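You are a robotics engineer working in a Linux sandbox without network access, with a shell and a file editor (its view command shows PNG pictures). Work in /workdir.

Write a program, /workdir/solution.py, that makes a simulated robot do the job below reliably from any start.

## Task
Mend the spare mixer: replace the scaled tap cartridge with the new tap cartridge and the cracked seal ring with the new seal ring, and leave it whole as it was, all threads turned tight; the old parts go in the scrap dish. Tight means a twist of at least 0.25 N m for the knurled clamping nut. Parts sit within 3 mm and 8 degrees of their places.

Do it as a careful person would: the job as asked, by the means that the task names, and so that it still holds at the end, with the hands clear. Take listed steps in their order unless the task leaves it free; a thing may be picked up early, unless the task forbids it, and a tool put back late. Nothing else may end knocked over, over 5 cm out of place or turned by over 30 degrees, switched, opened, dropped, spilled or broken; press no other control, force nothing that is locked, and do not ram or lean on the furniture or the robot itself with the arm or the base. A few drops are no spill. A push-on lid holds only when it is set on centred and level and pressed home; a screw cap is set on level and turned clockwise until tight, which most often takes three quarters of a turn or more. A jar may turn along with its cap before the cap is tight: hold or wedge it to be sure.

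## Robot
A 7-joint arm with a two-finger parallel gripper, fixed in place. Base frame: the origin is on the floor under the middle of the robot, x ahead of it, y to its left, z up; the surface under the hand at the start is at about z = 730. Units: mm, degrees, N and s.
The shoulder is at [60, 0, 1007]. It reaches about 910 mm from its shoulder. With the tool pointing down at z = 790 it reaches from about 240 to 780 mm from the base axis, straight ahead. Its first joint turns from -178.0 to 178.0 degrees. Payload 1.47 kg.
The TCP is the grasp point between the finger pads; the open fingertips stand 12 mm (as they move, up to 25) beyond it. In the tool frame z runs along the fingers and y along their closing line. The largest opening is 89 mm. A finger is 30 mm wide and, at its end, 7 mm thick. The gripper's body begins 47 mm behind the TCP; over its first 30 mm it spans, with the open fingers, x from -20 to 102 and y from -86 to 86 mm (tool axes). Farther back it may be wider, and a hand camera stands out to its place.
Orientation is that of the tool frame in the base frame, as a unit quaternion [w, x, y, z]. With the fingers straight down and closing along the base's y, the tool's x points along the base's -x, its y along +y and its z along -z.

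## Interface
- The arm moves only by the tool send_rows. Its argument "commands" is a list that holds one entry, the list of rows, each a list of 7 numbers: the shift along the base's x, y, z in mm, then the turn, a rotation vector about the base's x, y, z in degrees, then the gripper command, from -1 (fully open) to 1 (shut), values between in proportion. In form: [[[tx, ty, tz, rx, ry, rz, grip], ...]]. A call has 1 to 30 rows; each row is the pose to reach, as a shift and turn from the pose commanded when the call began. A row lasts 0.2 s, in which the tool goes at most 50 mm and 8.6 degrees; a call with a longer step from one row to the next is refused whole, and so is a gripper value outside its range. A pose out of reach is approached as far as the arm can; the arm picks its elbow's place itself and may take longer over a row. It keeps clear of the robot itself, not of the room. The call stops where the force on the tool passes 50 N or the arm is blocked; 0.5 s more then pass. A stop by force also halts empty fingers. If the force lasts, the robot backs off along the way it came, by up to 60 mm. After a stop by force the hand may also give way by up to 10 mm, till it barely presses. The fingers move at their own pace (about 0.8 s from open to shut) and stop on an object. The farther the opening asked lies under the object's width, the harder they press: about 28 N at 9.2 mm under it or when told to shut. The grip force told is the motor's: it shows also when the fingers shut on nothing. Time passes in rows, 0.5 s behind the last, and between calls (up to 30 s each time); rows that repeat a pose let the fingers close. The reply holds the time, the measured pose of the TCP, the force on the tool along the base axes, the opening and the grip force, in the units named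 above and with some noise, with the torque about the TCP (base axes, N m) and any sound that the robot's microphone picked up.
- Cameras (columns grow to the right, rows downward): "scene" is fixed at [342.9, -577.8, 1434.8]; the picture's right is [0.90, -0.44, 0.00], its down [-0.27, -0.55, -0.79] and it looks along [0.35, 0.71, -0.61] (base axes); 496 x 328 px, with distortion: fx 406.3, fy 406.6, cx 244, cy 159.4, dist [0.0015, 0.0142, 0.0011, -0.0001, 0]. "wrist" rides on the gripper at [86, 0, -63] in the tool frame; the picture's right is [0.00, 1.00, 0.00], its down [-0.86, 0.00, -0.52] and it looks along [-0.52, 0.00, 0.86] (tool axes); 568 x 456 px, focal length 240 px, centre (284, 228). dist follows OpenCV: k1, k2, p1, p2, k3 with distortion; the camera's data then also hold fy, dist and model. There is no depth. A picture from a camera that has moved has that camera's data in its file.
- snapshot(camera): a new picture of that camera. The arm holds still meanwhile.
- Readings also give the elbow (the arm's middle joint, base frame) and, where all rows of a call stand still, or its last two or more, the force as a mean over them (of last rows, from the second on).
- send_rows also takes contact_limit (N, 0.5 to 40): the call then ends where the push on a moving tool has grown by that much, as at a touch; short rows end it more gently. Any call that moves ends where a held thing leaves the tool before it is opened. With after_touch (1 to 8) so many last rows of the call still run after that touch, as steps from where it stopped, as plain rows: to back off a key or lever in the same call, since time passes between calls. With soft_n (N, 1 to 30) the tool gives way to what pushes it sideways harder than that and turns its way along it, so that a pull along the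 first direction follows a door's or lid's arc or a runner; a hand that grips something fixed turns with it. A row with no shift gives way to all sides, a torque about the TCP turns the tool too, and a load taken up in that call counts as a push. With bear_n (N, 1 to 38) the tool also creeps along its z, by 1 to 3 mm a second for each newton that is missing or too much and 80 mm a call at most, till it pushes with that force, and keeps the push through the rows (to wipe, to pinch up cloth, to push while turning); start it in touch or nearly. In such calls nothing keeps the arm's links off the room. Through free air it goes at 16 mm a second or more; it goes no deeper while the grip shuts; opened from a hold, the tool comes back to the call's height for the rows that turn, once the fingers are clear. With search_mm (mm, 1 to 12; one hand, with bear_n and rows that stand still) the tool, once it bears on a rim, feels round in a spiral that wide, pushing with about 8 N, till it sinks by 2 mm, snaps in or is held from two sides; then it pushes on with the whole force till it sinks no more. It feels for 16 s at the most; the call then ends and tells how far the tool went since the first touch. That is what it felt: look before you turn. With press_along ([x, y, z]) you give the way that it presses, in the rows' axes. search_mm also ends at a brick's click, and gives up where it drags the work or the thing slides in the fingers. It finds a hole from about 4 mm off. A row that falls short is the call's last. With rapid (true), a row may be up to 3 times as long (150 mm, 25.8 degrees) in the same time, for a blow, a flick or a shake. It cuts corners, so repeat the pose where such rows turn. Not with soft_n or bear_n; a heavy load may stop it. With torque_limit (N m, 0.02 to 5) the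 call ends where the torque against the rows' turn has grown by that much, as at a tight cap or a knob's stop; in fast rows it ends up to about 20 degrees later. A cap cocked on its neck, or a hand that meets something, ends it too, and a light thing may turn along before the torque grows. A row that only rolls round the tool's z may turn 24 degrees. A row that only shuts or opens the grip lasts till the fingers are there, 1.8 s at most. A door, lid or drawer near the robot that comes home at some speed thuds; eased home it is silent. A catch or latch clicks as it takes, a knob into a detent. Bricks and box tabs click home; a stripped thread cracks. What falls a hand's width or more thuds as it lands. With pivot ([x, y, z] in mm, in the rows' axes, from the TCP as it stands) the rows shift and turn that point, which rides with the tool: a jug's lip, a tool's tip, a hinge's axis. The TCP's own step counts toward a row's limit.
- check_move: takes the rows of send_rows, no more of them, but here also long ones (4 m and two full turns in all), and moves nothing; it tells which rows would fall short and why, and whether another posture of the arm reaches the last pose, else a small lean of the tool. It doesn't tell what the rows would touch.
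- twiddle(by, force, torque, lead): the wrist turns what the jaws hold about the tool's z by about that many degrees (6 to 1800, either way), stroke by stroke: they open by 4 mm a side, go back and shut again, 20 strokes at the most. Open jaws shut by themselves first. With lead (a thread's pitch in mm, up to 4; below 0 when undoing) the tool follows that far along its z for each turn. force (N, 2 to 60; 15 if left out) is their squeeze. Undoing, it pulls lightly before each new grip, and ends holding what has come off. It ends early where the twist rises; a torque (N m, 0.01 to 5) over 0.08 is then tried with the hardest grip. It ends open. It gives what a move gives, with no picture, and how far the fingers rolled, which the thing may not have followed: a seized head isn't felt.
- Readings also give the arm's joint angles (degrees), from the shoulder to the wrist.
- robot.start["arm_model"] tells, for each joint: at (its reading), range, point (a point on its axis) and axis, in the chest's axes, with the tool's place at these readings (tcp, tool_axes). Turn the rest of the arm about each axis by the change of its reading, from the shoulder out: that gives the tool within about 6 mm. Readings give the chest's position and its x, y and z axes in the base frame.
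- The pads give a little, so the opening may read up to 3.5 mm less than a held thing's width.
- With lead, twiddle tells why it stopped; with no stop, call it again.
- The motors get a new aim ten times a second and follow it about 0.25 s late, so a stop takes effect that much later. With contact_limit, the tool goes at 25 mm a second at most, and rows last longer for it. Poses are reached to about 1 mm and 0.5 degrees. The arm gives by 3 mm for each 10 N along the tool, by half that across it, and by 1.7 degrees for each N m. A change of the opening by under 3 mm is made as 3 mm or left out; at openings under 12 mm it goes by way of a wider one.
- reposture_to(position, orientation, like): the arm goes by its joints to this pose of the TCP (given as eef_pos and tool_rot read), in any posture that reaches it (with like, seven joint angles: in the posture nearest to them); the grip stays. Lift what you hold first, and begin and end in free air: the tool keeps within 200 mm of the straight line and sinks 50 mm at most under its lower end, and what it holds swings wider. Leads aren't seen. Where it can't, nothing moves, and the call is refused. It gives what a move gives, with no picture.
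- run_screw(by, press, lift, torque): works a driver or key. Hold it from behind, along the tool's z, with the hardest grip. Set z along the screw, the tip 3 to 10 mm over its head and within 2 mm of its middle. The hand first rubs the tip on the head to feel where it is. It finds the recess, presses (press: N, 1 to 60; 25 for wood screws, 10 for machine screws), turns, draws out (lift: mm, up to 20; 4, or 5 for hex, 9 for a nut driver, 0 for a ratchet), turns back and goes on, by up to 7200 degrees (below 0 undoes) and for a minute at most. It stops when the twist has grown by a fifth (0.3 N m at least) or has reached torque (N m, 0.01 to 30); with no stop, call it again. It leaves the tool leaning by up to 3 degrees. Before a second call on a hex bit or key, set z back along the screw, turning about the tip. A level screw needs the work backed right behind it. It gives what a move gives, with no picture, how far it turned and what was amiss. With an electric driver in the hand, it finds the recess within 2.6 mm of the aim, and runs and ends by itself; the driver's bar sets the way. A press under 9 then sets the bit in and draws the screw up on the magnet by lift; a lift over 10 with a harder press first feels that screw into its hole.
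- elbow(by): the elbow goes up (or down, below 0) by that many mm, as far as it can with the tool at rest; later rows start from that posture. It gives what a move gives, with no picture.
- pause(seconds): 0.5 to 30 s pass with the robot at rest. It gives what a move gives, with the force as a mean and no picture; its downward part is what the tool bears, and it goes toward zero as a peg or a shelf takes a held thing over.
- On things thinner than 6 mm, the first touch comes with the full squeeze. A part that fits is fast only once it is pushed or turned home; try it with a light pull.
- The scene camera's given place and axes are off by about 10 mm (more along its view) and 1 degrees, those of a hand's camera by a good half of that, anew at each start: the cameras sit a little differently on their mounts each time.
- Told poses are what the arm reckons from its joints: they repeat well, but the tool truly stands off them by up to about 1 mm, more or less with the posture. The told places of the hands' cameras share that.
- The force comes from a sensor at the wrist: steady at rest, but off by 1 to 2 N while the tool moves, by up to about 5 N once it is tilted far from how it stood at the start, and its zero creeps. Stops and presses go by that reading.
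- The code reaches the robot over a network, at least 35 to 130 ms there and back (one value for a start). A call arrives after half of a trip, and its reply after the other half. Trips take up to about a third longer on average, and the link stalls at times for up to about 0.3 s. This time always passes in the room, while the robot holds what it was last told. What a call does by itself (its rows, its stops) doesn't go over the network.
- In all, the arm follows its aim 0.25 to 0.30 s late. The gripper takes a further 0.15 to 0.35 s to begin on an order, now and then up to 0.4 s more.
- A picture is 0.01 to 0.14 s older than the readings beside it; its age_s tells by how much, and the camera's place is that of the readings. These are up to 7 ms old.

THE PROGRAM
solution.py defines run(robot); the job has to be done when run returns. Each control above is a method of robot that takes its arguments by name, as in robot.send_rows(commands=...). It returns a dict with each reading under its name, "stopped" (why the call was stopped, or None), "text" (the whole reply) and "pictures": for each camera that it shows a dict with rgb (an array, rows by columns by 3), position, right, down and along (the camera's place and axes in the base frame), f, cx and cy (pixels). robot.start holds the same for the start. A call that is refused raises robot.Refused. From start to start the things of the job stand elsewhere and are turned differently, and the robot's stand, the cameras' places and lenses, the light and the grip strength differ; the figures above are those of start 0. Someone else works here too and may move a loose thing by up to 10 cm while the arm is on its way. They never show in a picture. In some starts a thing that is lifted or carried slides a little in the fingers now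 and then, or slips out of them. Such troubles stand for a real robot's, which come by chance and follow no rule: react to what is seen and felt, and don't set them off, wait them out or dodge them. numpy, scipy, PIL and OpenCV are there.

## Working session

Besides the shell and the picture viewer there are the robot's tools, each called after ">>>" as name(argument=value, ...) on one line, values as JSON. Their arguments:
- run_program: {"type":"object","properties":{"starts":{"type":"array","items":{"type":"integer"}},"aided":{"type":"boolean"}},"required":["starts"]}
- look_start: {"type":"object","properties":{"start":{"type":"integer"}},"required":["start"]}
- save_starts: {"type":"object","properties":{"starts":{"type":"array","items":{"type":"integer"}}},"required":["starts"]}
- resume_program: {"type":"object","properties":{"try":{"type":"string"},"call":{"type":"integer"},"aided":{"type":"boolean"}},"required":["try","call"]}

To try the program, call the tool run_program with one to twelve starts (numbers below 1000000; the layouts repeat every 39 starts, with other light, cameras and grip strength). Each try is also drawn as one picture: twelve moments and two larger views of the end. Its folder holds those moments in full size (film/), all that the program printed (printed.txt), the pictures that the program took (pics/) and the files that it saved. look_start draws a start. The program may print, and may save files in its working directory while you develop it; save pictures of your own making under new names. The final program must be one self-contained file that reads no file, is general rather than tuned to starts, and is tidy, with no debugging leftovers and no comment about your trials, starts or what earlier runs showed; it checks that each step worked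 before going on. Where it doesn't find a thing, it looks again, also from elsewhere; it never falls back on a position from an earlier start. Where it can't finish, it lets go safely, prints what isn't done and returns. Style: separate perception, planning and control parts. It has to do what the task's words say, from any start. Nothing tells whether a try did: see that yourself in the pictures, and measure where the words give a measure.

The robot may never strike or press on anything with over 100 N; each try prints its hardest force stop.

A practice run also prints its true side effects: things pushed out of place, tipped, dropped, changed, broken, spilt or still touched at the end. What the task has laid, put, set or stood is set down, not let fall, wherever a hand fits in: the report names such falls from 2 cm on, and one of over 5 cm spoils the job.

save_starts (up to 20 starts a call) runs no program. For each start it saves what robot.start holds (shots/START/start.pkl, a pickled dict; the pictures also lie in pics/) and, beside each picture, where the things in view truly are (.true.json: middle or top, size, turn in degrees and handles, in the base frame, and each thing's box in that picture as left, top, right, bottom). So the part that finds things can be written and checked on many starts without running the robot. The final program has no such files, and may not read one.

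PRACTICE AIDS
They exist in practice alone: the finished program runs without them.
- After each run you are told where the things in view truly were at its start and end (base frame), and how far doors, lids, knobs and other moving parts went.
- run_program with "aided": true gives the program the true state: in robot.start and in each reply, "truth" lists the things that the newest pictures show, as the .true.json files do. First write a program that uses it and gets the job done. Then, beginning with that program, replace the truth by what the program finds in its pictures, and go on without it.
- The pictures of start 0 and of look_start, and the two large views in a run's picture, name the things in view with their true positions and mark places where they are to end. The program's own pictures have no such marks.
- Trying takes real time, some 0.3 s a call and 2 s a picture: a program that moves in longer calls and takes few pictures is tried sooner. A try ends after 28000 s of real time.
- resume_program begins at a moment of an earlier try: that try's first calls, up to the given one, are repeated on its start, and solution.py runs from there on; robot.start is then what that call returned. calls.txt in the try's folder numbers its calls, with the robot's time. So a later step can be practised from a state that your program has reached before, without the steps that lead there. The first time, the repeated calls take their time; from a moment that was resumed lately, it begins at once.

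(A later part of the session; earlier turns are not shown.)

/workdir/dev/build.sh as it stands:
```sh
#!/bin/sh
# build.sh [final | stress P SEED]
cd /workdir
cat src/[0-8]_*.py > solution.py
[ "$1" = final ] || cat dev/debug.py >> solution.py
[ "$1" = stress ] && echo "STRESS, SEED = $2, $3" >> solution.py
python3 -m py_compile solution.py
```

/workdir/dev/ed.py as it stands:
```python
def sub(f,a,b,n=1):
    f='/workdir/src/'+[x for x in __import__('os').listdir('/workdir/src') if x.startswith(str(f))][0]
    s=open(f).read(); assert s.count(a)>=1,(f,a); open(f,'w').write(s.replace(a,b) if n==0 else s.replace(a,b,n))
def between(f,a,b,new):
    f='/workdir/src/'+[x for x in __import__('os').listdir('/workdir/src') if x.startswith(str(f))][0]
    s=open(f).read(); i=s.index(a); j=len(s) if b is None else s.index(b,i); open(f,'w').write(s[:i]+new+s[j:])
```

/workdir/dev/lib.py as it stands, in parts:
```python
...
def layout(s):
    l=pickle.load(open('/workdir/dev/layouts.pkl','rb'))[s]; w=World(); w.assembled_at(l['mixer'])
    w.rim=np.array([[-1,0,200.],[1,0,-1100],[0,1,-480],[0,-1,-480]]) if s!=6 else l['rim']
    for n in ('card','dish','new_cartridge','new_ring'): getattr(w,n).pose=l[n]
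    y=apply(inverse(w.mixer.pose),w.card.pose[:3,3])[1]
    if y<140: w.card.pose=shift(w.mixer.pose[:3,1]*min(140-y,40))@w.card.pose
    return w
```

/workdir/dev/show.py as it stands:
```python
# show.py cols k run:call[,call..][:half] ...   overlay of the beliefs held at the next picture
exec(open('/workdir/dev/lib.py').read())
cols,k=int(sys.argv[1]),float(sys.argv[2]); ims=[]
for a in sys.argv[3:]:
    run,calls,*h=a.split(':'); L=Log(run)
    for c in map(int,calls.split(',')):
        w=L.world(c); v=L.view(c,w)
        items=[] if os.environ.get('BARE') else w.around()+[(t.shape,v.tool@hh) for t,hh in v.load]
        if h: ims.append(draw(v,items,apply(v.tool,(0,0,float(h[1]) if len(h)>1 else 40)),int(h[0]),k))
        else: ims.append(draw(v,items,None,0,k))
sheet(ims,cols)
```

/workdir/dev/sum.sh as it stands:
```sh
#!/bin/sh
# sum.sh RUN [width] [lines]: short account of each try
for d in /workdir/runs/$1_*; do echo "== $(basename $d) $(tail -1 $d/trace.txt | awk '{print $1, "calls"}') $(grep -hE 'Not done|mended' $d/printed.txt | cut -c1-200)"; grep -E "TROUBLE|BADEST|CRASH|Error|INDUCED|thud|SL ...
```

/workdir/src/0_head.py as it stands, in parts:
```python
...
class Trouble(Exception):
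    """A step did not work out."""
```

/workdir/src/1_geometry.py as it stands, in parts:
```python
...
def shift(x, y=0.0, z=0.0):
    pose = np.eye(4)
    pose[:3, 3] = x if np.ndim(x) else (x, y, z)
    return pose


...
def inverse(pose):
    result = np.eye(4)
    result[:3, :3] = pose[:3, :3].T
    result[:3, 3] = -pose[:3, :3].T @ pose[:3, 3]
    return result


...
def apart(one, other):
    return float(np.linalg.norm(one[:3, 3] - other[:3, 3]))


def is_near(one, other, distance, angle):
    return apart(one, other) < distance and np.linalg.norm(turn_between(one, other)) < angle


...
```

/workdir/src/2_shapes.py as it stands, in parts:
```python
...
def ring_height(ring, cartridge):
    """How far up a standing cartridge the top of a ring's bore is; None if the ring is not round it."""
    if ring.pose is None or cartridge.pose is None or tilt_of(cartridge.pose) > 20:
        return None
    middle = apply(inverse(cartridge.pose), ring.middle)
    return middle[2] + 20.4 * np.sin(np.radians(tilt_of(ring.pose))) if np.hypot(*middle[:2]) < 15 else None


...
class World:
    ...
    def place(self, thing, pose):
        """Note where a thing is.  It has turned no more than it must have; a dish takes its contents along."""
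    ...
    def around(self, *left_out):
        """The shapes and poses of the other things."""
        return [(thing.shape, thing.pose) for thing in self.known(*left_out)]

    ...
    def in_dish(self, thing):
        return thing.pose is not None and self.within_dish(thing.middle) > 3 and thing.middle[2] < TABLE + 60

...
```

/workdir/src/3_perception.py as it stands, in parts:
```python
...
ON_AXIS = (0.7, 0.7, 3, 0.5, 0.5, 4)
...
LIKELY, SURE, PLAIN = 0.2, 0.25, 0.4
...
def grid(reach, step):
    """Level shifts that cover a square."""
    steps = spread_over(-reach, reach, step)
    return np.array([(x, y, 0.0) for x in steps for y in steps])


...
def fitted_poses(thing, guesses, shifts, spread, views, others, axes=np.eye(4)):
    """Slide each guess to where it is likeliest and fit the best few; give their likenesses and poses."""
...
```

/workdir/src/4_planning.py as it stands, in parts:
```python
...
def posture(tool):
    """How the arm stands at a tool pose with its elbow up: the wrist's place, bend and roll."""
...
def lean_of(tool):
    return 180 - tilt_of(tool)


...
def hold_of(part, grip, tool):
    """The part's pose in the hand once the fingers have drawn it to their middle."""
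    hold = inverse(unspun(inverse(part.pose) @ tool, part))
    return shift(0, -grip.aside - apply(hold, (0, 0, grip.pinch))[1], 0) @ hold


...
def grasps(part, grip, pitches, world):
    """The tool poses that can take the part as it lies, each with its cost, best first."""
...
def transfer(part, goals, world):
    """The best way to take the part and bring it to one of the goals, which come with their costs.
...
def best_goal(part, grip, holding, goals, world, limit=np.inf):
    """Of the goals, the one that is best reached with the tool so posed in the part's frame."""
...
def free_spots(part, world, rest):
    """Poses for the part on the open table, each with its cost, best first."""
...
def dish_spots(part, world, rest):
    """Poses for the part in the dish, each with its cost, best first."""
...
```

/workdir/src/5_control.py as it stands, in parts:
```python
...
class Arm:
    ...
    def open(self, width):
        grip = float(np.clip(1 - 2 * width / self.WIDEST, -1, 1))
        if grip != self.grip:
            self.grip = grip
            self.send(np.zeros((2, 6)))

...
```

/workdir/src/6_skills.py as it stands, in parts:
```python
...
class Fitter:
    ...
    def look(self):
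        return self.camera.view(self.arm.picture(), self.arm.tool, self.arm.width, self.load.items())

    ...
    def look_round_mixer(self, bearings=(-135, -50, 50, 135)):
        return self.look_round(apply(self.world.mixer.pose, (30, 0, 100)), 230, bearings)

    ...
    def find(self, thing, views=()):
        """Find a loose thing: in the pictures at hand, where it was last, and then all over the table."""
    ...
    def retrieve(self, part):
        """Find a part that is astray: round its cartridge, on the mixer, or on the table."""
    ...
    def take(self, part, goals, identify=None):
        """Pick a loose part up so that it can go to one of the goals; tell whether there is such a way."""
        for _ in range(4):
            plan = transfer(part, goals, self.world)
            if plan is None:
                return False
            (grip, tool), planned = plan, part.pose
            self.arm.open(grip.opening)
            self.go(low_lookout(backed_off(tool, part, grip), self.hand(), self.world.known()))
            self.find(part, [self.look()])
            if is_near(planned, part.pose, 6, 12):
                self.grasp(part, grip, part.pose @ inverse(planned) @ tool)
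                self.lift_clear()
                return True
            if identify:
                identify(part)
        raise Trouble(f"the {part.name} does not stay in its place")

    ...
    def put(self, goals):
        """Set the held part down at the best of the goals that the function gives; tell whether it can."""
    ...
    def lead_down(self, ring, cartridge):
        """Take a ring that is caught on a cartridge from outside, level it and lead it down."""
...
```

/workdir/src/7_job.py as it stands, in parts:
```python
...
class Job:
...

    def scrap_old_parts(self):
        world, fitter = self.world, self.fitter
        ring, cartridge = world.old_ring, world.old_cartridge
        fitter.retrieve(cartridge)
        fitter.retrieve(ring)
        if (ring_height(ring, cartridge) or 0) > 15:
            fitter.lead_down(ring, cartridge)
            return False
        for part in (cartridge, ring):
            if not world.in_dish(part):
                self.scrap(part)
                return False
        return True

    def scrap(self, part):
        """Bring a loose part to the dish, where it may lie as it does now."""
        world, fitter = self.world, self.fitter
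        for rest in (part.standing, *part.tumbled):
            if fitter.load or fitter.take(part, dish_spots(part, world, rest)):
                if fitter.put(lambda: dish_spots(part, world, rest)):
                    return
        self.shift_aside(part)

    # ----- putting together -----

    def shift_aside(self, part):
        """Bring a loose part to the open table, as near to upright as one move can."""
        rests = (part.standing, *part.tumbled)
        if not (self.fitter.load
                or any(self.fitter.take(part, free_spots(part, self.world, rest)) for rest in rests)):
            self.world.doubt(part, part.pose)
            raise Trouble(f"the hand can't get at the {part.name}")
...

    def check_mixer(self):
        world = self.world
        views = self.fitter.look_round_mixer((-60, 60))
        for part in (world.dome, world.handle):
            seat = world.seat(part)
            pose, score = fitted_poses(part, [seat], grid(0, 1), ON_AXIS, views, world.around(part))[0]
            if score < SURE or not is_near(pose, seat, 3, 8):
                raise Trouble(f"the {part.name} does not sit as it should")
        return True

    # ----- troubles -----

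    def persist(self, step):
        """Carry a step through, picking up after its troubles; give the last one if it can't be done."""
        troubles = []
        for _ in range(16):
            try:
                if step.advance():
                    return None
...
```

View /workdir/tmp/m.png

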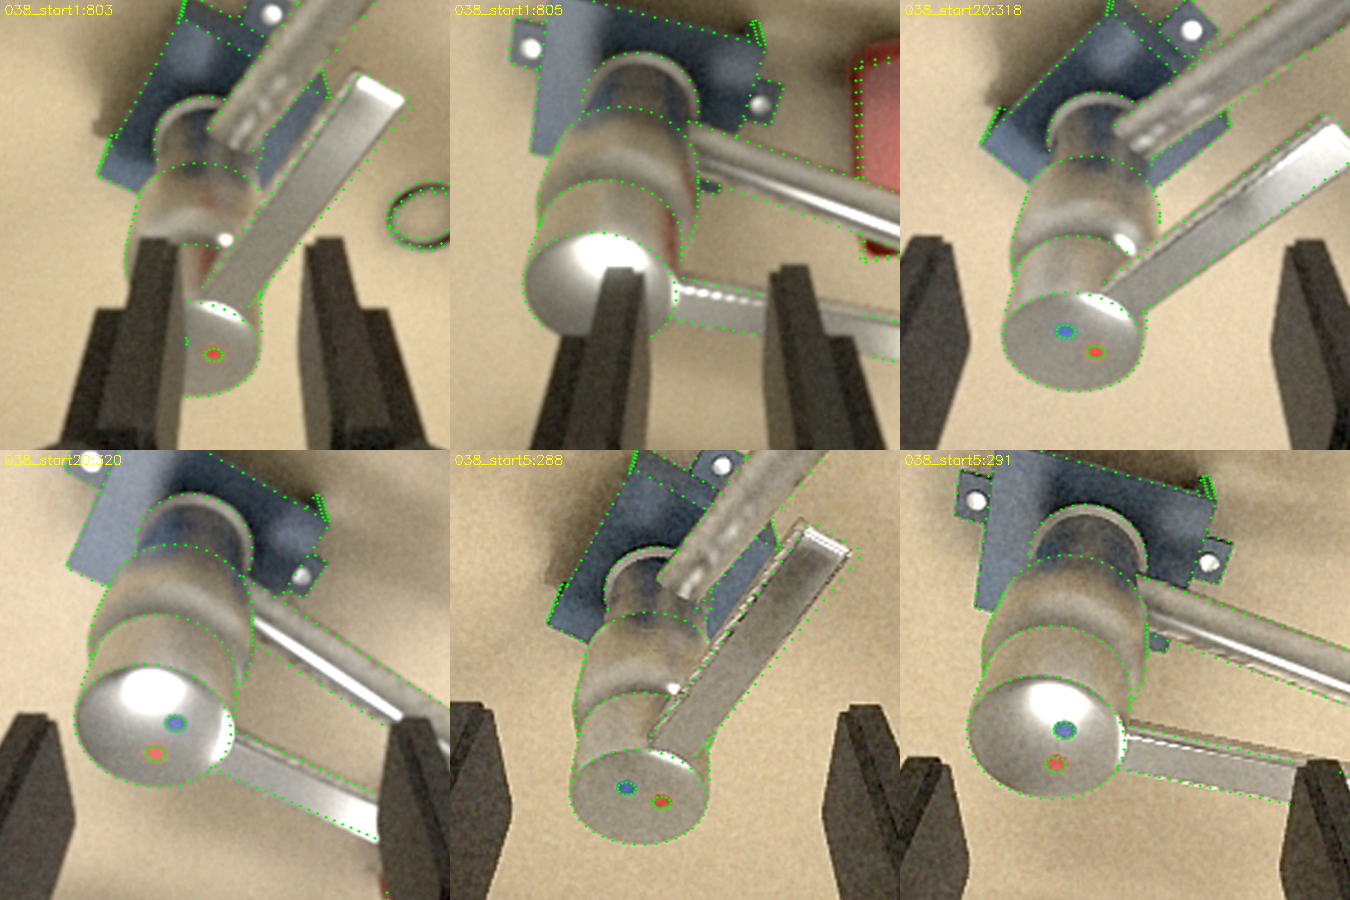

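```bash
cd /workdir && cat > /tmp/e1.py <<'E'
exec(open('/workdir/dev/ed.py').read())
between(7,'    def check_mixer(self):','    # ----- troubles','''    def check_mixer(self):
        """The handle can only be at its place when all that is under it is down."""
        world, seat = self.world, self.world.seat(self.world.handle)
        views = self.fitter.look_round_mixer((-60, 60))
        pose, score = fitted_poses(world.handle, [seat], grid(0, 1), ON_AXIS, views, world.around(world.handle))[0]
        if score < SURE or not is_near(pose, seat, 3, 8):
            raise Trouble("the handle does not sit as it should")
        return True

''')
between(7,'    def scrap_old_parts(self):','    # ----- putting together','''    def scrap_old_parts(self):
        """An empty ring goes in first, since the hand needs the most room for it."""
        world, fitter = self.world, self.fitter
        ring, cartridge = world.old_ring, world.old_cartridge
        fitter.retrieve(cartridge)
        fitter.retrieve(ring)
        height = ring_height(ring, cartridge)
        if height is not None and height > 15:
            fitter.lead_down(ring, cartridge)
        elif not world.in_dish(ring):
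            if height is not None or not self.scrap(ring):
                self.shift_aside(cartridge if height is not None or world.in_dish(cartridge) else ring)
        elif not world.in_dish(cartridge):
            if not self.scrap(cartridge):
                self.shift_aside(cartridge)
        else:
            return True
        return False

    def scrap(self, part):
        """Bring a loose part to the dish, where it may lie as it does now; tell whether there is a way."""
        world, fitter = self.world, self.fitter
        for rest in (part.standing, *part.tumbled):
            if fitter.load or fitter.take(part, dish_spots(part, world, rest)):
                if fitter.put(lambda: dish_spots(part, world, rest)):
                    return True
        return False

''')
sub(6,'''            self.find(part, [self.look()])
            if is_near(planned, part.pose, 6, 12):
''','''            self.find(part, [self.look()])
            if identify and apart(planned, part.pose) < 4:
                part.pose = shift((part.pose - planned)[:3, 3]) @ planned
            if is_near(planned, part.pose, 6, 12):
''')
sub(6,'''        """Pick a loose part up so that it can go to one of the goals; tell whether there is such a way."""
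''','''        """Pick a loose part up so that it can go to one of the goals; tell whether there is such a way.

        Where its turn takes several looks to identify, that holds for as long as it stays in its place.
        """
''')
E
python3 /tmp/e1.py && cat > dev/plan2.py <<'E'
exec(open('/workdir/dev/lib.py').read())
def d(p): return 'NONE' if p is None else 'w%.0f l%.0f r%.0f'%(p[0].width,lean_of(p[1]),posture(p[1]).roll)
def move(part,goals,w):
    p=transfer(part,goals,w)
    if p is None: return 'NONE'
    hold=hold_of(part,*p); part.pose=None
    cost,part.pose=best_goal(part,p[0],inverse(hold),goals,w)
    return d(p)+' c%.0f'%cost
for s in (list(map(int,sys.argv[1:])) or range(39)):
    w=layout(s); o=f'{s:2d}'
    for part in (w.handle,w.dome,w.nut):
        g=grasps(part,part.grips[0],(0,),w)
        hold=hold_of(part,part.grips[0],g[0][1]); part.pose=None
        part.pose=best_goal(part,part.grips[0],inverse(hold),free_spots(part,w,part.standing),w)[1]
    c,r=w.old_cartridge,w.old_ring
    c.pose=r.pose=None
    r.pose=free_spots(r,w,r.standing)[0][1]; c.pose=free_spots(c,w,c.standing)[0][1]
    o+=' ring '+move(r,dish_spots(r,w,r.standing),w)+' cart '+move(c,dish_spots(c,w,c.standing),w)
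    print(o,flush=True)
E
(python3 dev/plan2.py $(seq 0 19) > /tmp/p1.txt &) ; python3 dev/plan2.py $(seq 20 38) > /tmp/p2.txt; sleep 5; cat /tmp/p1.txt /tmp/p2.txt
```

```text
 0 ring w6 l18 r4 c26 cart w35 l0 r30 c25
 1 ring w6 l18 r4 c26 cart w35 l15 r14 c49
 2 ring w6 l18 r3 c26 cart w35 l0 r23 c21
 3 ring w6 l18 r-6 c26 cart w35 l0 r-13 c21
 4 ring w6 l18 r-5 c27 cart w35 l0 r-13 c21
 5 ring w6 l18 r-32 c26 cart w35 l0 r28 c24
 6 ring w6 l18 r-3 c26 cart w35 l0 r25 c21
 7 ring w6 l18 r-0 c26 cart w35 l0 r-23 c22
 8 ring w6 l18 r-4 c26 cart w35 l0 r-7 c21
 9 ring w6 l18 r4 c26 cart w9 l0 r43 c30
10 ring w6 l18 r-1 c26 cart w35 l0 r34 c21
11 ring w6 l18 r2 c26 cart w35 l0 r55 c21
12 ring w6 l18 r14 c26 cart w35 l15 r15 c46
13 ring w6 l18 r-4 c26 cart w35 l0 r-4 c21
14 ring w6 l18 r-11 c26 cart w35 l0 r43 c23
15 ring w6 l18 r-5 c26 cart w35 l0 r-39 c21
16 ring w6 l18 r34 c26 cart w35 l0 r-2 c21
20 ring w6 l18 r28 c26 cart w35 l0 r-4 c21
21 ring w6 l18 r28 c26 cart w35 l0 r-6 c20
22 ring w6 l18 r3 c26 cart w35 l0 r-14 c21
23 ring w6 l18 r-0 c26 cart w35 l0 r4 c21
24 ring w6 l18 r-2 c26 cart w35 l0 r10 c21
25 ring w6 l18 r4 c26 cart w35 l0 r20 c21
26 ring w6 l18 r1 c26 cart w35 l0 r16 c21
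27 ring w6 l18 r34 c26 cart w35 l0 r-22 c21
28 ring w6 l18 r3 c26 cart w35 l0 r-22 c21
29 ring w6 l18 r47 c26 cart w35 l0 r-31 c21
30 ring w6 l18 r-1 c32 cart w35 l0 r-41 c34
31 ring w6 l18 r3 c26 cart w35 l0 r-31 c21
32 ring w6 l18 r-2 c26 cart w35 l0 r-27 c20
33 ring w6 l18 r1 c26 cart w35 l0 r27 c21
34 ring w6 l18 r5 c26 cart w9 l0 r-14 c22
35 ring w6 l18 r4 c26 cart w35 l0 r-22 c21
36 ring w6 l18 r-0 c28 cart w35 l0 r20 c21
37 ring w6 l18 r1 c26 cart w35 l0 r-6 c21
38 ring w6 l18 r1 c26 cart w35 l0 r-22 c25
```

```bash
cd /workdir && dev/build.sh
```

```text
(no output)
```

>>> run_program(starts=[0,1,2,4,11,12,13,15], aided=true)

```text
start 0: the program ran to its end; ended at 750 s after 277 calls; force stops 0; side effects: none; picture: runs/039_start0/film.png
truly, at the start (base frame, mm): new tap cartridge middle [674.0, 258.0, 764.0], turned 98.0 degrees; new seal ring middle [471.0, 36.0, 734.0], turned 53.0 degrees; dome cover middle [665.0, 58.0, 854.0], turned -90.0 degrees; tap handle middle [665.0, 19.0, 889.0], turned -90.0 degrees; scrap dish top [706.0, -168.0, 734.0], turned -92.0 degrees
truly, at the end (base frame, mm): dome cover middle [665.0, 58.0, 854.0], turned -106.0 degrees; tap handle middle [664.0, 19.0, 889.0], turned -91.0 degrees; scaled tap cartridge middle [706.0, -183.0, 768.0], turned 150.0 degrees; cracked seal ring middle [706.0, -183.0, 738.0], turned 150.0 degrees; scrap dish top [706.0, -168.0, 734.0], turned -92.0 degrees; tap leaflet middle [921.0, 2.0, 863.0], turned -87.0 degrees; scrap dish middle [706.0, -168.0, 744.0], turned -92.0 degrees
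The mixer is mended.

start 1: the program ran to its end; ended at 843 s after 317 calls; force stops 0; side effects: none; picture: runs/039_start1/film.png
truly, at the start (base frame, mm): new tap cartridge middle [714.0, 239.0, 764.0], turned -175.0 degrees; new seal ring middle [506.0, 96.0, 734.0], turned 70.0 degrees; dome cover middle [615.0, 8.0, 854.0], turned -90.0 degrees; tap handle middle [615.0, -31.0, 889.0], turned -90.0 degrees; scrap dish top [632.0, -182.0, 734.0], turned -67.0 degrees
truly, at the end (base frame, mm): dome cover middle [615.0, 8.0, 854.0], turned -92.0 degrees; tap handle middle [616.0, -31.0, 889.0], turned -89.0 degrees; scaled tap cartridge middle [641.0, -144.0, 768.0], turned -125.0 degrees; cracked seal ring middle [637.0, -193.0, 738.0], turned -153.0 degrees; scrap dish top [632.0, -182.0, 734.0], turned -67.0 degrees; tap leaflet middle [862.0, -129.0, 863.0], turned -88.0 degrees; scrap dish middle [632.0, -182.0, 744.0], turned -67.0 degrees
The mixer is mended.

start 2: the program ran to its end; ended at 970 s after 331 calls; force stops 0; side effects: none; picture: runs/039_start2/film.png
truly, at the start (base frame, mm): new tap cartridge middle [726.0, 219.0, 764.0], turned -176.0 degrees; new seal ring middle [470.0, 222.0, 734.0], turned -30.0 degrees; dome cover middle [615.0, 58.0, 854.0], turned -90.0 degrees; tap handle middle [615.0, 19.0, 889.0], turned -90.0 degrees; scrap dish top [630.0, -181.0, 734.0], turned -123.0 degrees
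truly, at the end (base frame, mm): dome cover middle [615.0, 58.0, 854.0], turned -91.0 degrees; tap handle middle [616.0, 19.0, 889.0], turned -89.0 degrees; scaled tap cartridge middle [622.0, -191.0, 768.0], turned 179.0 degrees; cracked seal ring middle [621.0, -191.0, 738.0], turned 177.0 degrees; scrap dish top [630.0, -181.0, 734.0], turned -123.0 degrees; tap leaflet middle [874.0, 28.0, 863.0], turned -90.0 degrees; scrap dish middle [630.0, -181.0, 744.0], turned -123.0 degrees
The mixer is mended.

start 4: the program ran to its end; ended at 715 s after 268 calls; force stops 0; side effects: none; picture: runs/039_start4/film.png
truly, at the start (base frame, mm): new tap cartridge middle [520.0, 18.0, 764.0], turned 2.0 degrees; new seal ring middle [674.0, 190.0, 734.0], turned 96.0 degrees; dome cover middle [715.0, 58.0, 854.0], turned -90.0 degrees; tap handle middle [715.0, 19.0, 889.0], turned -90.0 degrees; scrap dish top [673.0, -128.0, 734.0], turned -66.0 degrees; scrap dish middle [673.0, -128.0, 744.0], turned -66.0 degrees
truly, at the end (base frame, mm): dome cover middle [715.0, 58.0, 854.0], turned -89.0 degrees; tap handle middle [714.0, 19.0, 889.0], turned -91.0 degrees; scaled tap cartridge middle [680.0, -141.0, 768.0], turned 144.0 degrees; cracked seal ring middle [679.0, -142.0, 738.0], turned 142.0 degrees; scrap dish top [673.0, -128.0, 734.0], turned -66.0 degrees; tap leaflet middle [936.0, 102.0, 863.0], turned -95.0 degrees; scrap dish middle [673.0, -128.0, 744.0], turned -66.0 degrees
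The mixer is mended.

start 11: the program ran to its end; ended at 714 s after 263 calls; force stops 0; side effects: none; picture: runs/039_start11/film.png
truly, at the start (base frame, mm): new tap cartridge middle [647.0, 206.0, 764.0], turned 153.0 degrees; new seal ring middle [559.0, 196.0, 734.0], turned -133.0 degrees; dome cover middle [615.0, 58.0, 854.0], turned -90.0 degrees; tap handle middle [615.0, 19.0, 889.0], turned -90.0 degrees; scrap dish top [500.0, -234.0, 734.0], turned -122.0 degrees; scrap dish middle [500.0, -234.0, 744.0], turned -122.0 degrees
truly, at the end (base frame, mm): dome cover middle [615.0, 58.0, 854.0], turned -90.0 degrees; tap handle middle [615.0, 19.0, 889.0], turned -90.0 degrees; scaled tap cartridge middle [492.0, -245.0, 768.0], turned -121.0 degrees; cracked seal ring middle [492.0, -245.0, 738.0], turned -122.0 degrees; scrap dish top [500.0, -234.0, 734.0], turned -122.0 degrees; tap leaflet middle [834.0, -103.0, 863.0], turned -84.0 degrees; scrap dish middle [500.0, -234.0, 744.0], turned -122.0 degrees
The mixer is mended.

start 12: the program ran to its end; ended at 718 s after 267 calls; force stops 0; side effects: none; picture: runs/039_start12/film.png
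truly, at the start (base frame, mm): new tap cartridge middle [503.0, 97.0, 764.0], turned -45.0 degrees; new seal ring middle [605.0, 166.0, 734.0], turned -57.0 degrees; dome cover middle [615.0, 57.0, 854.0], turned -90.0 degrees; tap handle middle [615.0, 18.0, 889.0], turned -90.0 degrees; scrap dish top [633.0, -156.0, 734.0], turned -68.0 degrees
truly, at the end (base frame, mm): dome cover middle [615.0, 58.0, 854.0], turned -90.0 degrees; tap handle middle [615.0, 19.0, 889.0], turned -91.0 degrees; scaled tap cartridge middle [639.0, -168.0, 768.0], turned 171.0 degrees; cracked seal ring middle [639.0, -167.0, 738.0], turned 170.0 degrees; scrap dish top [633.0, -156.0, 734.0], turned -68.0 degrees; tap leaflet middle [861.0, 61.0, 863.0], turned -88.0 degrees; scrap dish middle [633.0, -156.0, 744.0], turned -68.0 degrees
The mixer is mended.

start 13: the program ran to its end; ended at 725 s after 273 calls; force stops 0; side effects: none; picture: runs/039_start13/film.png
truly, at the start (base frame, mm): new tap cartridge middle [523.0, 268.0, 764.0], turned 6.0 degrees; new seal ring middle [521.0, 97.0, 734.0], turned 177.0 degrees; dome cover middle [615.0, 58.0, 854.0], turned -90.0 degrees; tap handle middle [615.0, 19.0, 889.0], turned -90.0 degrees; scrap dish top [609.0, -200.0, 734.0], turned -122.0 degrees
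truly, at the end (base frame, mm): dome cover middle [615.0, 58.0, 854.0], turned -74.0 degrees; tap handle middle [615.0, 19.0, 889.0], turned -90.0 degrees; scaled tap cartridge middle [601.0, -211.0, 768.0], turned 179.0 degrees; cracked seal ring middle [601.0, -211.0, 738.0], turned 179.0 degrees; scrap dish top [609.0, -200.0, 734.0], turned -122.0 degrees; tap leaflet middle [841.0, -66.0, 863.0], turned -98.0 degrees; scrap dish middle [609.0, -200.0, 744.0], turned -122.0 degrees
The mixer is mended.

start 15: the program ran to its end; ended at 716 s after 263 calls; force stops 0; side effects: none; picture: runs/039_start15/film.png
truly, at the start (base frame, mm): new tap cartridge middle [615.0, 132.0, 764.0], turned -10.0 degrees; new seal ring middle [788.0, 157.0, 734.0], turned -140.0 degrees; dome cover middle [715.0, 58.0, 854.0], turned -90.0 degrees; tap handle middle [715.0, 19.0, 889.0], turned -90.0 degrees; scrap dish top [616.0, -185.0, 734.0], turned -52.0 degrees
truly, at the end (base frame, mm): dome cover middle [715.0, 58.0, 854.0], turned -90.0 degrees; tap handle middle [716.0, 19.0, 889.0], turned -89.0 degrees; scaled tap cartridge middle [626.0, -194.0, 768.0], turned 158.0 degrees; cracked seal ring middle [626.0, -195.0, 738.0], turned 160.0 degrees; scrap dish top [616.0, -185.0, 734.0], turned -52.0 degrees; tap leaflet middle [974.0, 28.0, 863.0], turned -90.0 degrees; scrap dish middle [616.0, -185.0, 744.0], turned -52.0 degrees
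The mixer is mended.
```

```bash
cd /workdir && dev/sum.sh 039 200 20
```

```text
== 039_start0 277 calls The mixer is mended.
 162 keyed [ 0.3 -0.9 0.2]
== 039_start1 317 calls The mixer is mended.
 16 locate new cartridge [9, 12, 14, 16] 0.41/0.15 [714.9 235.5 764. ] yaw 31 tilt 0 | err [ 0.9 -3.5 0. ] truth yaw -175 tilt 0 BADEST 6.0s
 136 shift_aside scaled cartridge
 153 locate cracked ring [153] 0.35/0.36 [ 467.2 -190.5 732. ] yaw 100 tilt 0 | err [ 2.2 2.5 -2. ] truth yaw -147 tilt 0 BADEST 0.3s
 159 hold SLID [ 0.7 -0.1 -3. ] 0.38 [ 650.5 -204.5 818.5] yaw 144 tilt 2 | err [ 0.5 -1.5 0.5] truth yaw -151 tilt 1
 187 locate new cartridge [187] 0.48 [715.3 235.8 764. ] yaw 10 tilt 0 | err [ 1.3 -3.2 -0. ] truth yaw -175 tilt 0 BADEST 0.3s
 189 locate new cartridge [189] 0.40/0.40/0.11 [714.7 235. 764. ] yaw 1 tilt 0 | err [ 0.7 -4. -0. ] truth yaw -175 tilt 0 BADEST 2.2s
 192 locate new cartridge [192] 0.47 [714.7 236. 764. ] yaw 1 tilt 0 | err [ 0.7 -3. -0. ] truth yaw -175 tilt 0 BADEST 0.3s
 204 keyed [ 0.8 -0.1 0.2]
== 039_start11 263 calls The mixer is mended.
 14 locate new cartridge [8, 10, 12, 14] 0.44/0.11 [647.8 202.4 764. ] yaw 50 tilt 0 | err [ 0.8 -3.6 -0. ] truth yaw 153 tilt 0 BADEST 10.1s
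 30 locate handle [30] 0.41 [451.4 20.4 743. ] yaw -110 tilt 0 | err [ 5.4 -3.6 -0. ] truth yaw -120 tilt 0 BADEST 0.2s
 128 locate new cartridge [128] 0.41 [647.9 203.1 764. ] yaw 18 tilt 0 | err [ 0.9 -2.9 -0. ] truth yaw 153 tilt 0 BADEST 0.2s
 132 locate new cartridge [132] 0.44 [646.3 202.9 764. ] yaw -55 tilt 0 | err [-0.7 -3.1 -0. ] truth yaw 153 tilt 0 BADEST 0.2s
 134 locate new cartridge [134] 0.48 [647. 202.6 764. ] yaw -28 tilt 0 | err [ 0. -3.4 -0. ] truth yaw 153 tilt 0 BADEST 0.3s
 149 keyed [ 0.1 0.2 -0.1]
== 039_start12 267 calls The mixer is mended.
 80 hold SLID [0.3 0.2 1.7] 0.51 [640.5 282.4 819.6] yaw -150 tilt 1 | err [-0.5 -0.6 -1.4] truth yaw 54 tilt 0
== 039_start13 273 calls The mixer is mended.
 21 TROUBLE Lost the part slipped out of the fingers at [489.9 -4.3 918.8] w 30.5
 30 confirmed True 0.48/0.28 [483.2 -26.2 743. ] yaw -128 tilt 0 | err [-0.8 0.8 0. ] truth yaw -128 tilt 0
 156 hold SLID [ 2.6 -0.3 -2.7] 0.39 [621.4 61.4 911.3] yaw -90 tilt 6 | err [0.4 1.4 1.3] truth yaw -22 tilt 7
 188 TROUBLE Trouble the fingers did not get hold of the clamping nut at [414. 157.2 786.5] w 64.0
 194 confirmed True 0.63/0.19/0.39 [361.5 73.4 741.5] yaw -150 tilt 0 | err [-0.5 0.4 -0.5] truth yaw 141 tilt 0
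 259 hold SLID [-0.2 -0.1 0.5] 0.48 [615.6 19.1 917.6] yaw -89 tilt 0 | err [ 0.6 0.1 -0.4] truth yaw -89 tilt 0
== 039_start15 263 calls The mixer is mended.
 82 hold SLID [-0.4 0.2 5.7] 0.47 [489.2 105.6 816. ] yaw -180 tilt 1 | err [-0.8 -1.4 -1. ] truth yaw 23 tilt 1
== 039_start2 331 calls The mixer is mended.
 182 keyed [0.5 0.3 2.3]
 193 hold SLID [ 1.3 -0.3 -0.7] 0.40 [622.1 58. 910.2] yaw -89 tilt 4 | err [0.1 0. 0.2] truth yaw 27 tilt 4
 283 hold SLID [-11.5 0.5 5.8] 0.42 [609.7 8.1 912.5] yaw -91 tilt 0 | err [ -5.3 -10.9 -5.5] truth yaw -90 tilt 0 BADEST
 290 lowered False [8.8 0.2 8. ]
 294 hold kept 0.41 [615.2 18.9 919.2] yaw -90 tilt 0 | err [ -4.8 -11.1 -5.8] truth yaw -90 tilt 0 BADEST
 300 lowered False [ 9.2 -1.4 8.2]
 304 hold kept 0.31 [446.1 23.2 822.5] yaw -120 tilt 0 | err [-9.9 -6.8 -5.5] truth yaw -120 tilt 0 BADEST
 310 TROUBLE Trouble the handle does not go on the mixer at [474.9 63.7 784.8] w 64.0
== 039_start4 268 calls The mixer is mended.
 161 hold SLID [-5.8 -0.1 -3.3] 0.46 [710. 50.9 911.1] yaw -180 tilt 17 | err [ 1. -0.1 3.1] truth yaw 68 tilt 14 BADEST
```

```bash
cd /workdir && sed -E 's/ +/ /g' runs/039_start2/trace.txt | cut -c1-210 | awk '($1>=172 && $1<=184) || ($1>=272 && $1<=331)'; python3 dev/show.py 3 2 039_start2:283,294,304:110:20 039_start11:30:110:60 039_start4:161:110:20 039_start13:156:110:20
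```

```text
 175 * send_rows {'torque_limit': 0.2} [615.7 57.4 884.5] F [ 0.3 -0.2 2.4] w 34.8 j7 94 stopped in row 15: the torque grew by the amount asked
 180 * send_rows {'torque_limit': 0.2} [615.4 58.2 881.4] F [-0.7 1.2 1.7] w 34.8 j7 51 stopped in row 10: the torque grew by the amount asked
 182 * send_rows {'contact_limit': 4.0} [615.4 58.2 878.1] F [-0.5 0.5 1.6] w 34.8 j7 54 stopped in row 5: touch
 182 keyed [0.5 0.3 2.3]
 184 fit_ring
 184 take new ring
 184 transfer w 5.6 lean 18 roll -3 0.2s
 274 press_on handle
 274 take handle
 274 transfer w 44 lean 0 roll -22 0.0s
 277 locate handle [277] 0.43 [445.8 22.5 743. ] yaw -119 tilt 0 | err [ 0.8 -0.5 -0. ] truth yaw -120 tilt 0 0.2s
 277 grasp handle
 280 held w 43.5 [465. 56.6 755.5] lean 0 j7 -22/-24
 281 set_on
 283 hold SLID [-11.5 0.5 5.8] 0.42 [609.7 8.1 912.5] yaw -91 tilt 0 | err [ -5.3 -10.9 -5.5] truth yaw -90 tilt 0 BADEST
 284 lower_onto
 285 * send_rows {'contact_limit': 4.0} [620.6 68.1 915.6] F [-0.8 0.4 1.6] w 43.5 j7 -54 stopped in row 18: touch
 286 * send_rows {'bear_n': 5, 'search_mm': 3, 'press_along': [0, 0, -1]} [623.6 68.2 915.4] F [-1.2 1.7 4.6] w 43.5 j7 -54 the tool went since the first touch: [3.2, 0.1, -0.1]
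 287 * send_rows {'contact_limit': 4.0} [623.5 68.1 915.4] F [-0.5 0.6 2.7] w 43.5 j7 -54 stopped in row 3: touch
 288 * send_rows {'bear_n': 5, 'search_mm': 3, 'press_along': [0, 0, -1]} [626.1 68.2 915.5] F [-1.7 1.7 5.2] w 43.5 j7 -54 the tool went since the first touch: [2.5, 0.9, -0.1]
 289 * send_rows {'contact_limit': 4.0} [625.9 68. 915.5] F [-0.8 0.5 3. ] w 43.5 j7 -54 stopped in row 4: touch
 290 * send_rows {'bear_n': 5, 'search_mm': 3, 'press_along': [0, 0, -1]} [629. 68.1 915.4] F [-0.3 1.9 4. ] w 43.5 j7 -53 the tool went since the first touch: [2.6, 0.5, 0.0]
 290 lowered False [8.8 0.2 8. ]
 294 hold kept 0.41 [615.2 18.9 919.2] yaw -90 tilt 0 | err [ -4.8 -11.1 -5.8] truth yaw -90 tilt 0 BADEST
 294 lower_onto
 295 * send_rows {'contact_limit': 4.0} [620.7 67.7 915.7] F [-0.8 0.5 1.7] w 43.5 j7 -53 stopped in row 19: touch
 296 * send_rows {'bear_n': 5, 'search_mm': 3, 'press_along': [0, 0, -1]} [623.7 68. 915.5] F [-1. 1.9 5.9] w 43.5 j7 -53 the tool went since the first touch: [2.9, 0.1, 0.0]
 297 * send_rows {'contact_limit': 4.0} [623.6 67.9 915.5] F [-0.2 0.6 2.7] w 43.5 j7 -53 stopped in row 4: touch
 298 * send_rows {'bear_n': 5, 'search_mm': 3, 'press_along': [0, 0, -1]} [626.4 66.9 915.7] F [0.2 1.6 3.8] w 43.5 j7 -52 the tool went since the first touch: [2.9, -0.4, 0.0]
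 299 * send_rows {'contact_limit': 4.0} [626.1 66.7 915.7] F [-0.7 0.9 2.5] w 43.5 j7 -53 stopped in row 3: touch
 300 * send_rows {'bear_n': 5, 'search_mm': 3, 'press_along': [0, 0, -1]} [629.4 66.5 915.6] F [-1.3 1.7 4.1] w 43.5 j7 -52 the tool went since the first touch: [3.1, -0.3, -0.1]
 300 lowered False [ 9.2 -1.4 8.2]
 301 put
 304 hold kept 0.31 [446.1 23.2 822.5] yaw -120 tilt 0 | err [-9.9 -6.8 -5.5] truth yaw -120 tilt 0 BADEST
 307 * send_rows {'contact_limit': 3} [475.3 63.9 755.6] F [-0.7 0.5 1.4] w 43.5 j7 -21 stopped in row 18: touch
 310 locate handle [310] 0.41 [455.2 30.1 743. ] yaw -121 tilt 0 | err [-0.8 0.1 -0. ] truth yaw -120 tilt 0 0.3s
 310 TROUBLE Trouble the handle does not go on the mixer at [474.9 63.7 784.8] w 64.0
 310 press_on handle
 310 take handle
 310 transfer w 44 lean 0 roll -20 0.0s
 312 locate handle [312] 0.41 [454.8 30. 743. ] yaw -121 tilt 0 | err [-1.2 -0. -0. ] truth yaw -120 tilt 0 0.3s
 312 grasp handle
 315 held w 43.5 [475.2 63.8 756.8] lean 0 j7 -18/-20
 316 set_on
 318 hold kept 0.38 [615.4 18.6 919. ] yaw -90 tilt 0 | err [-0.6 -0.4 -0. ] truth yaw -89 tilt 0
 318 lower_onto
 319 * send_rows {'contact_limit': 4.0} [615.4 58. 904. ] F [-0.8 0.4 1.9] w 43.5 j7 -52 stopped in row 23: touch
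 319 lowered True [0.1 0.1 1.2]
 320 * send_rows {'contact_limit': 28} [616. 59.6 894.8] F [-1.2 2.8 1.9] w 43.2 j7 -52 heard: snap | stopped in row 29: touch
 323 check_dish
 327 locate scrap dish [325, 327] 0.48 [ 629.8 -180.2 743.8] yaw 57 tilt 0 | err [-0.2 0.8 0. ] truth yaw -123 tilt 0 0.6s
 327 locate scaled cartridge [325, 327] 0.37/0.12/0.14 [ 621.8 -191.1 768. ] yaw 178 tilt 0 | err [-0.2 -0.1 -0. ] truth yaw 179 tilt 0 10.2s
 327 locate cracked ring [325, 327] 0.49 [ 621.4 -191.7 737. ] yaw -167 tilt 0 | err [ 0.4 -0.7 -1. ] truth yaw 177 tilt 0 0.1s
 327 scrap_old_parts
 327 check_mixer
 331 cpu 99 s, mem 222 MB
```

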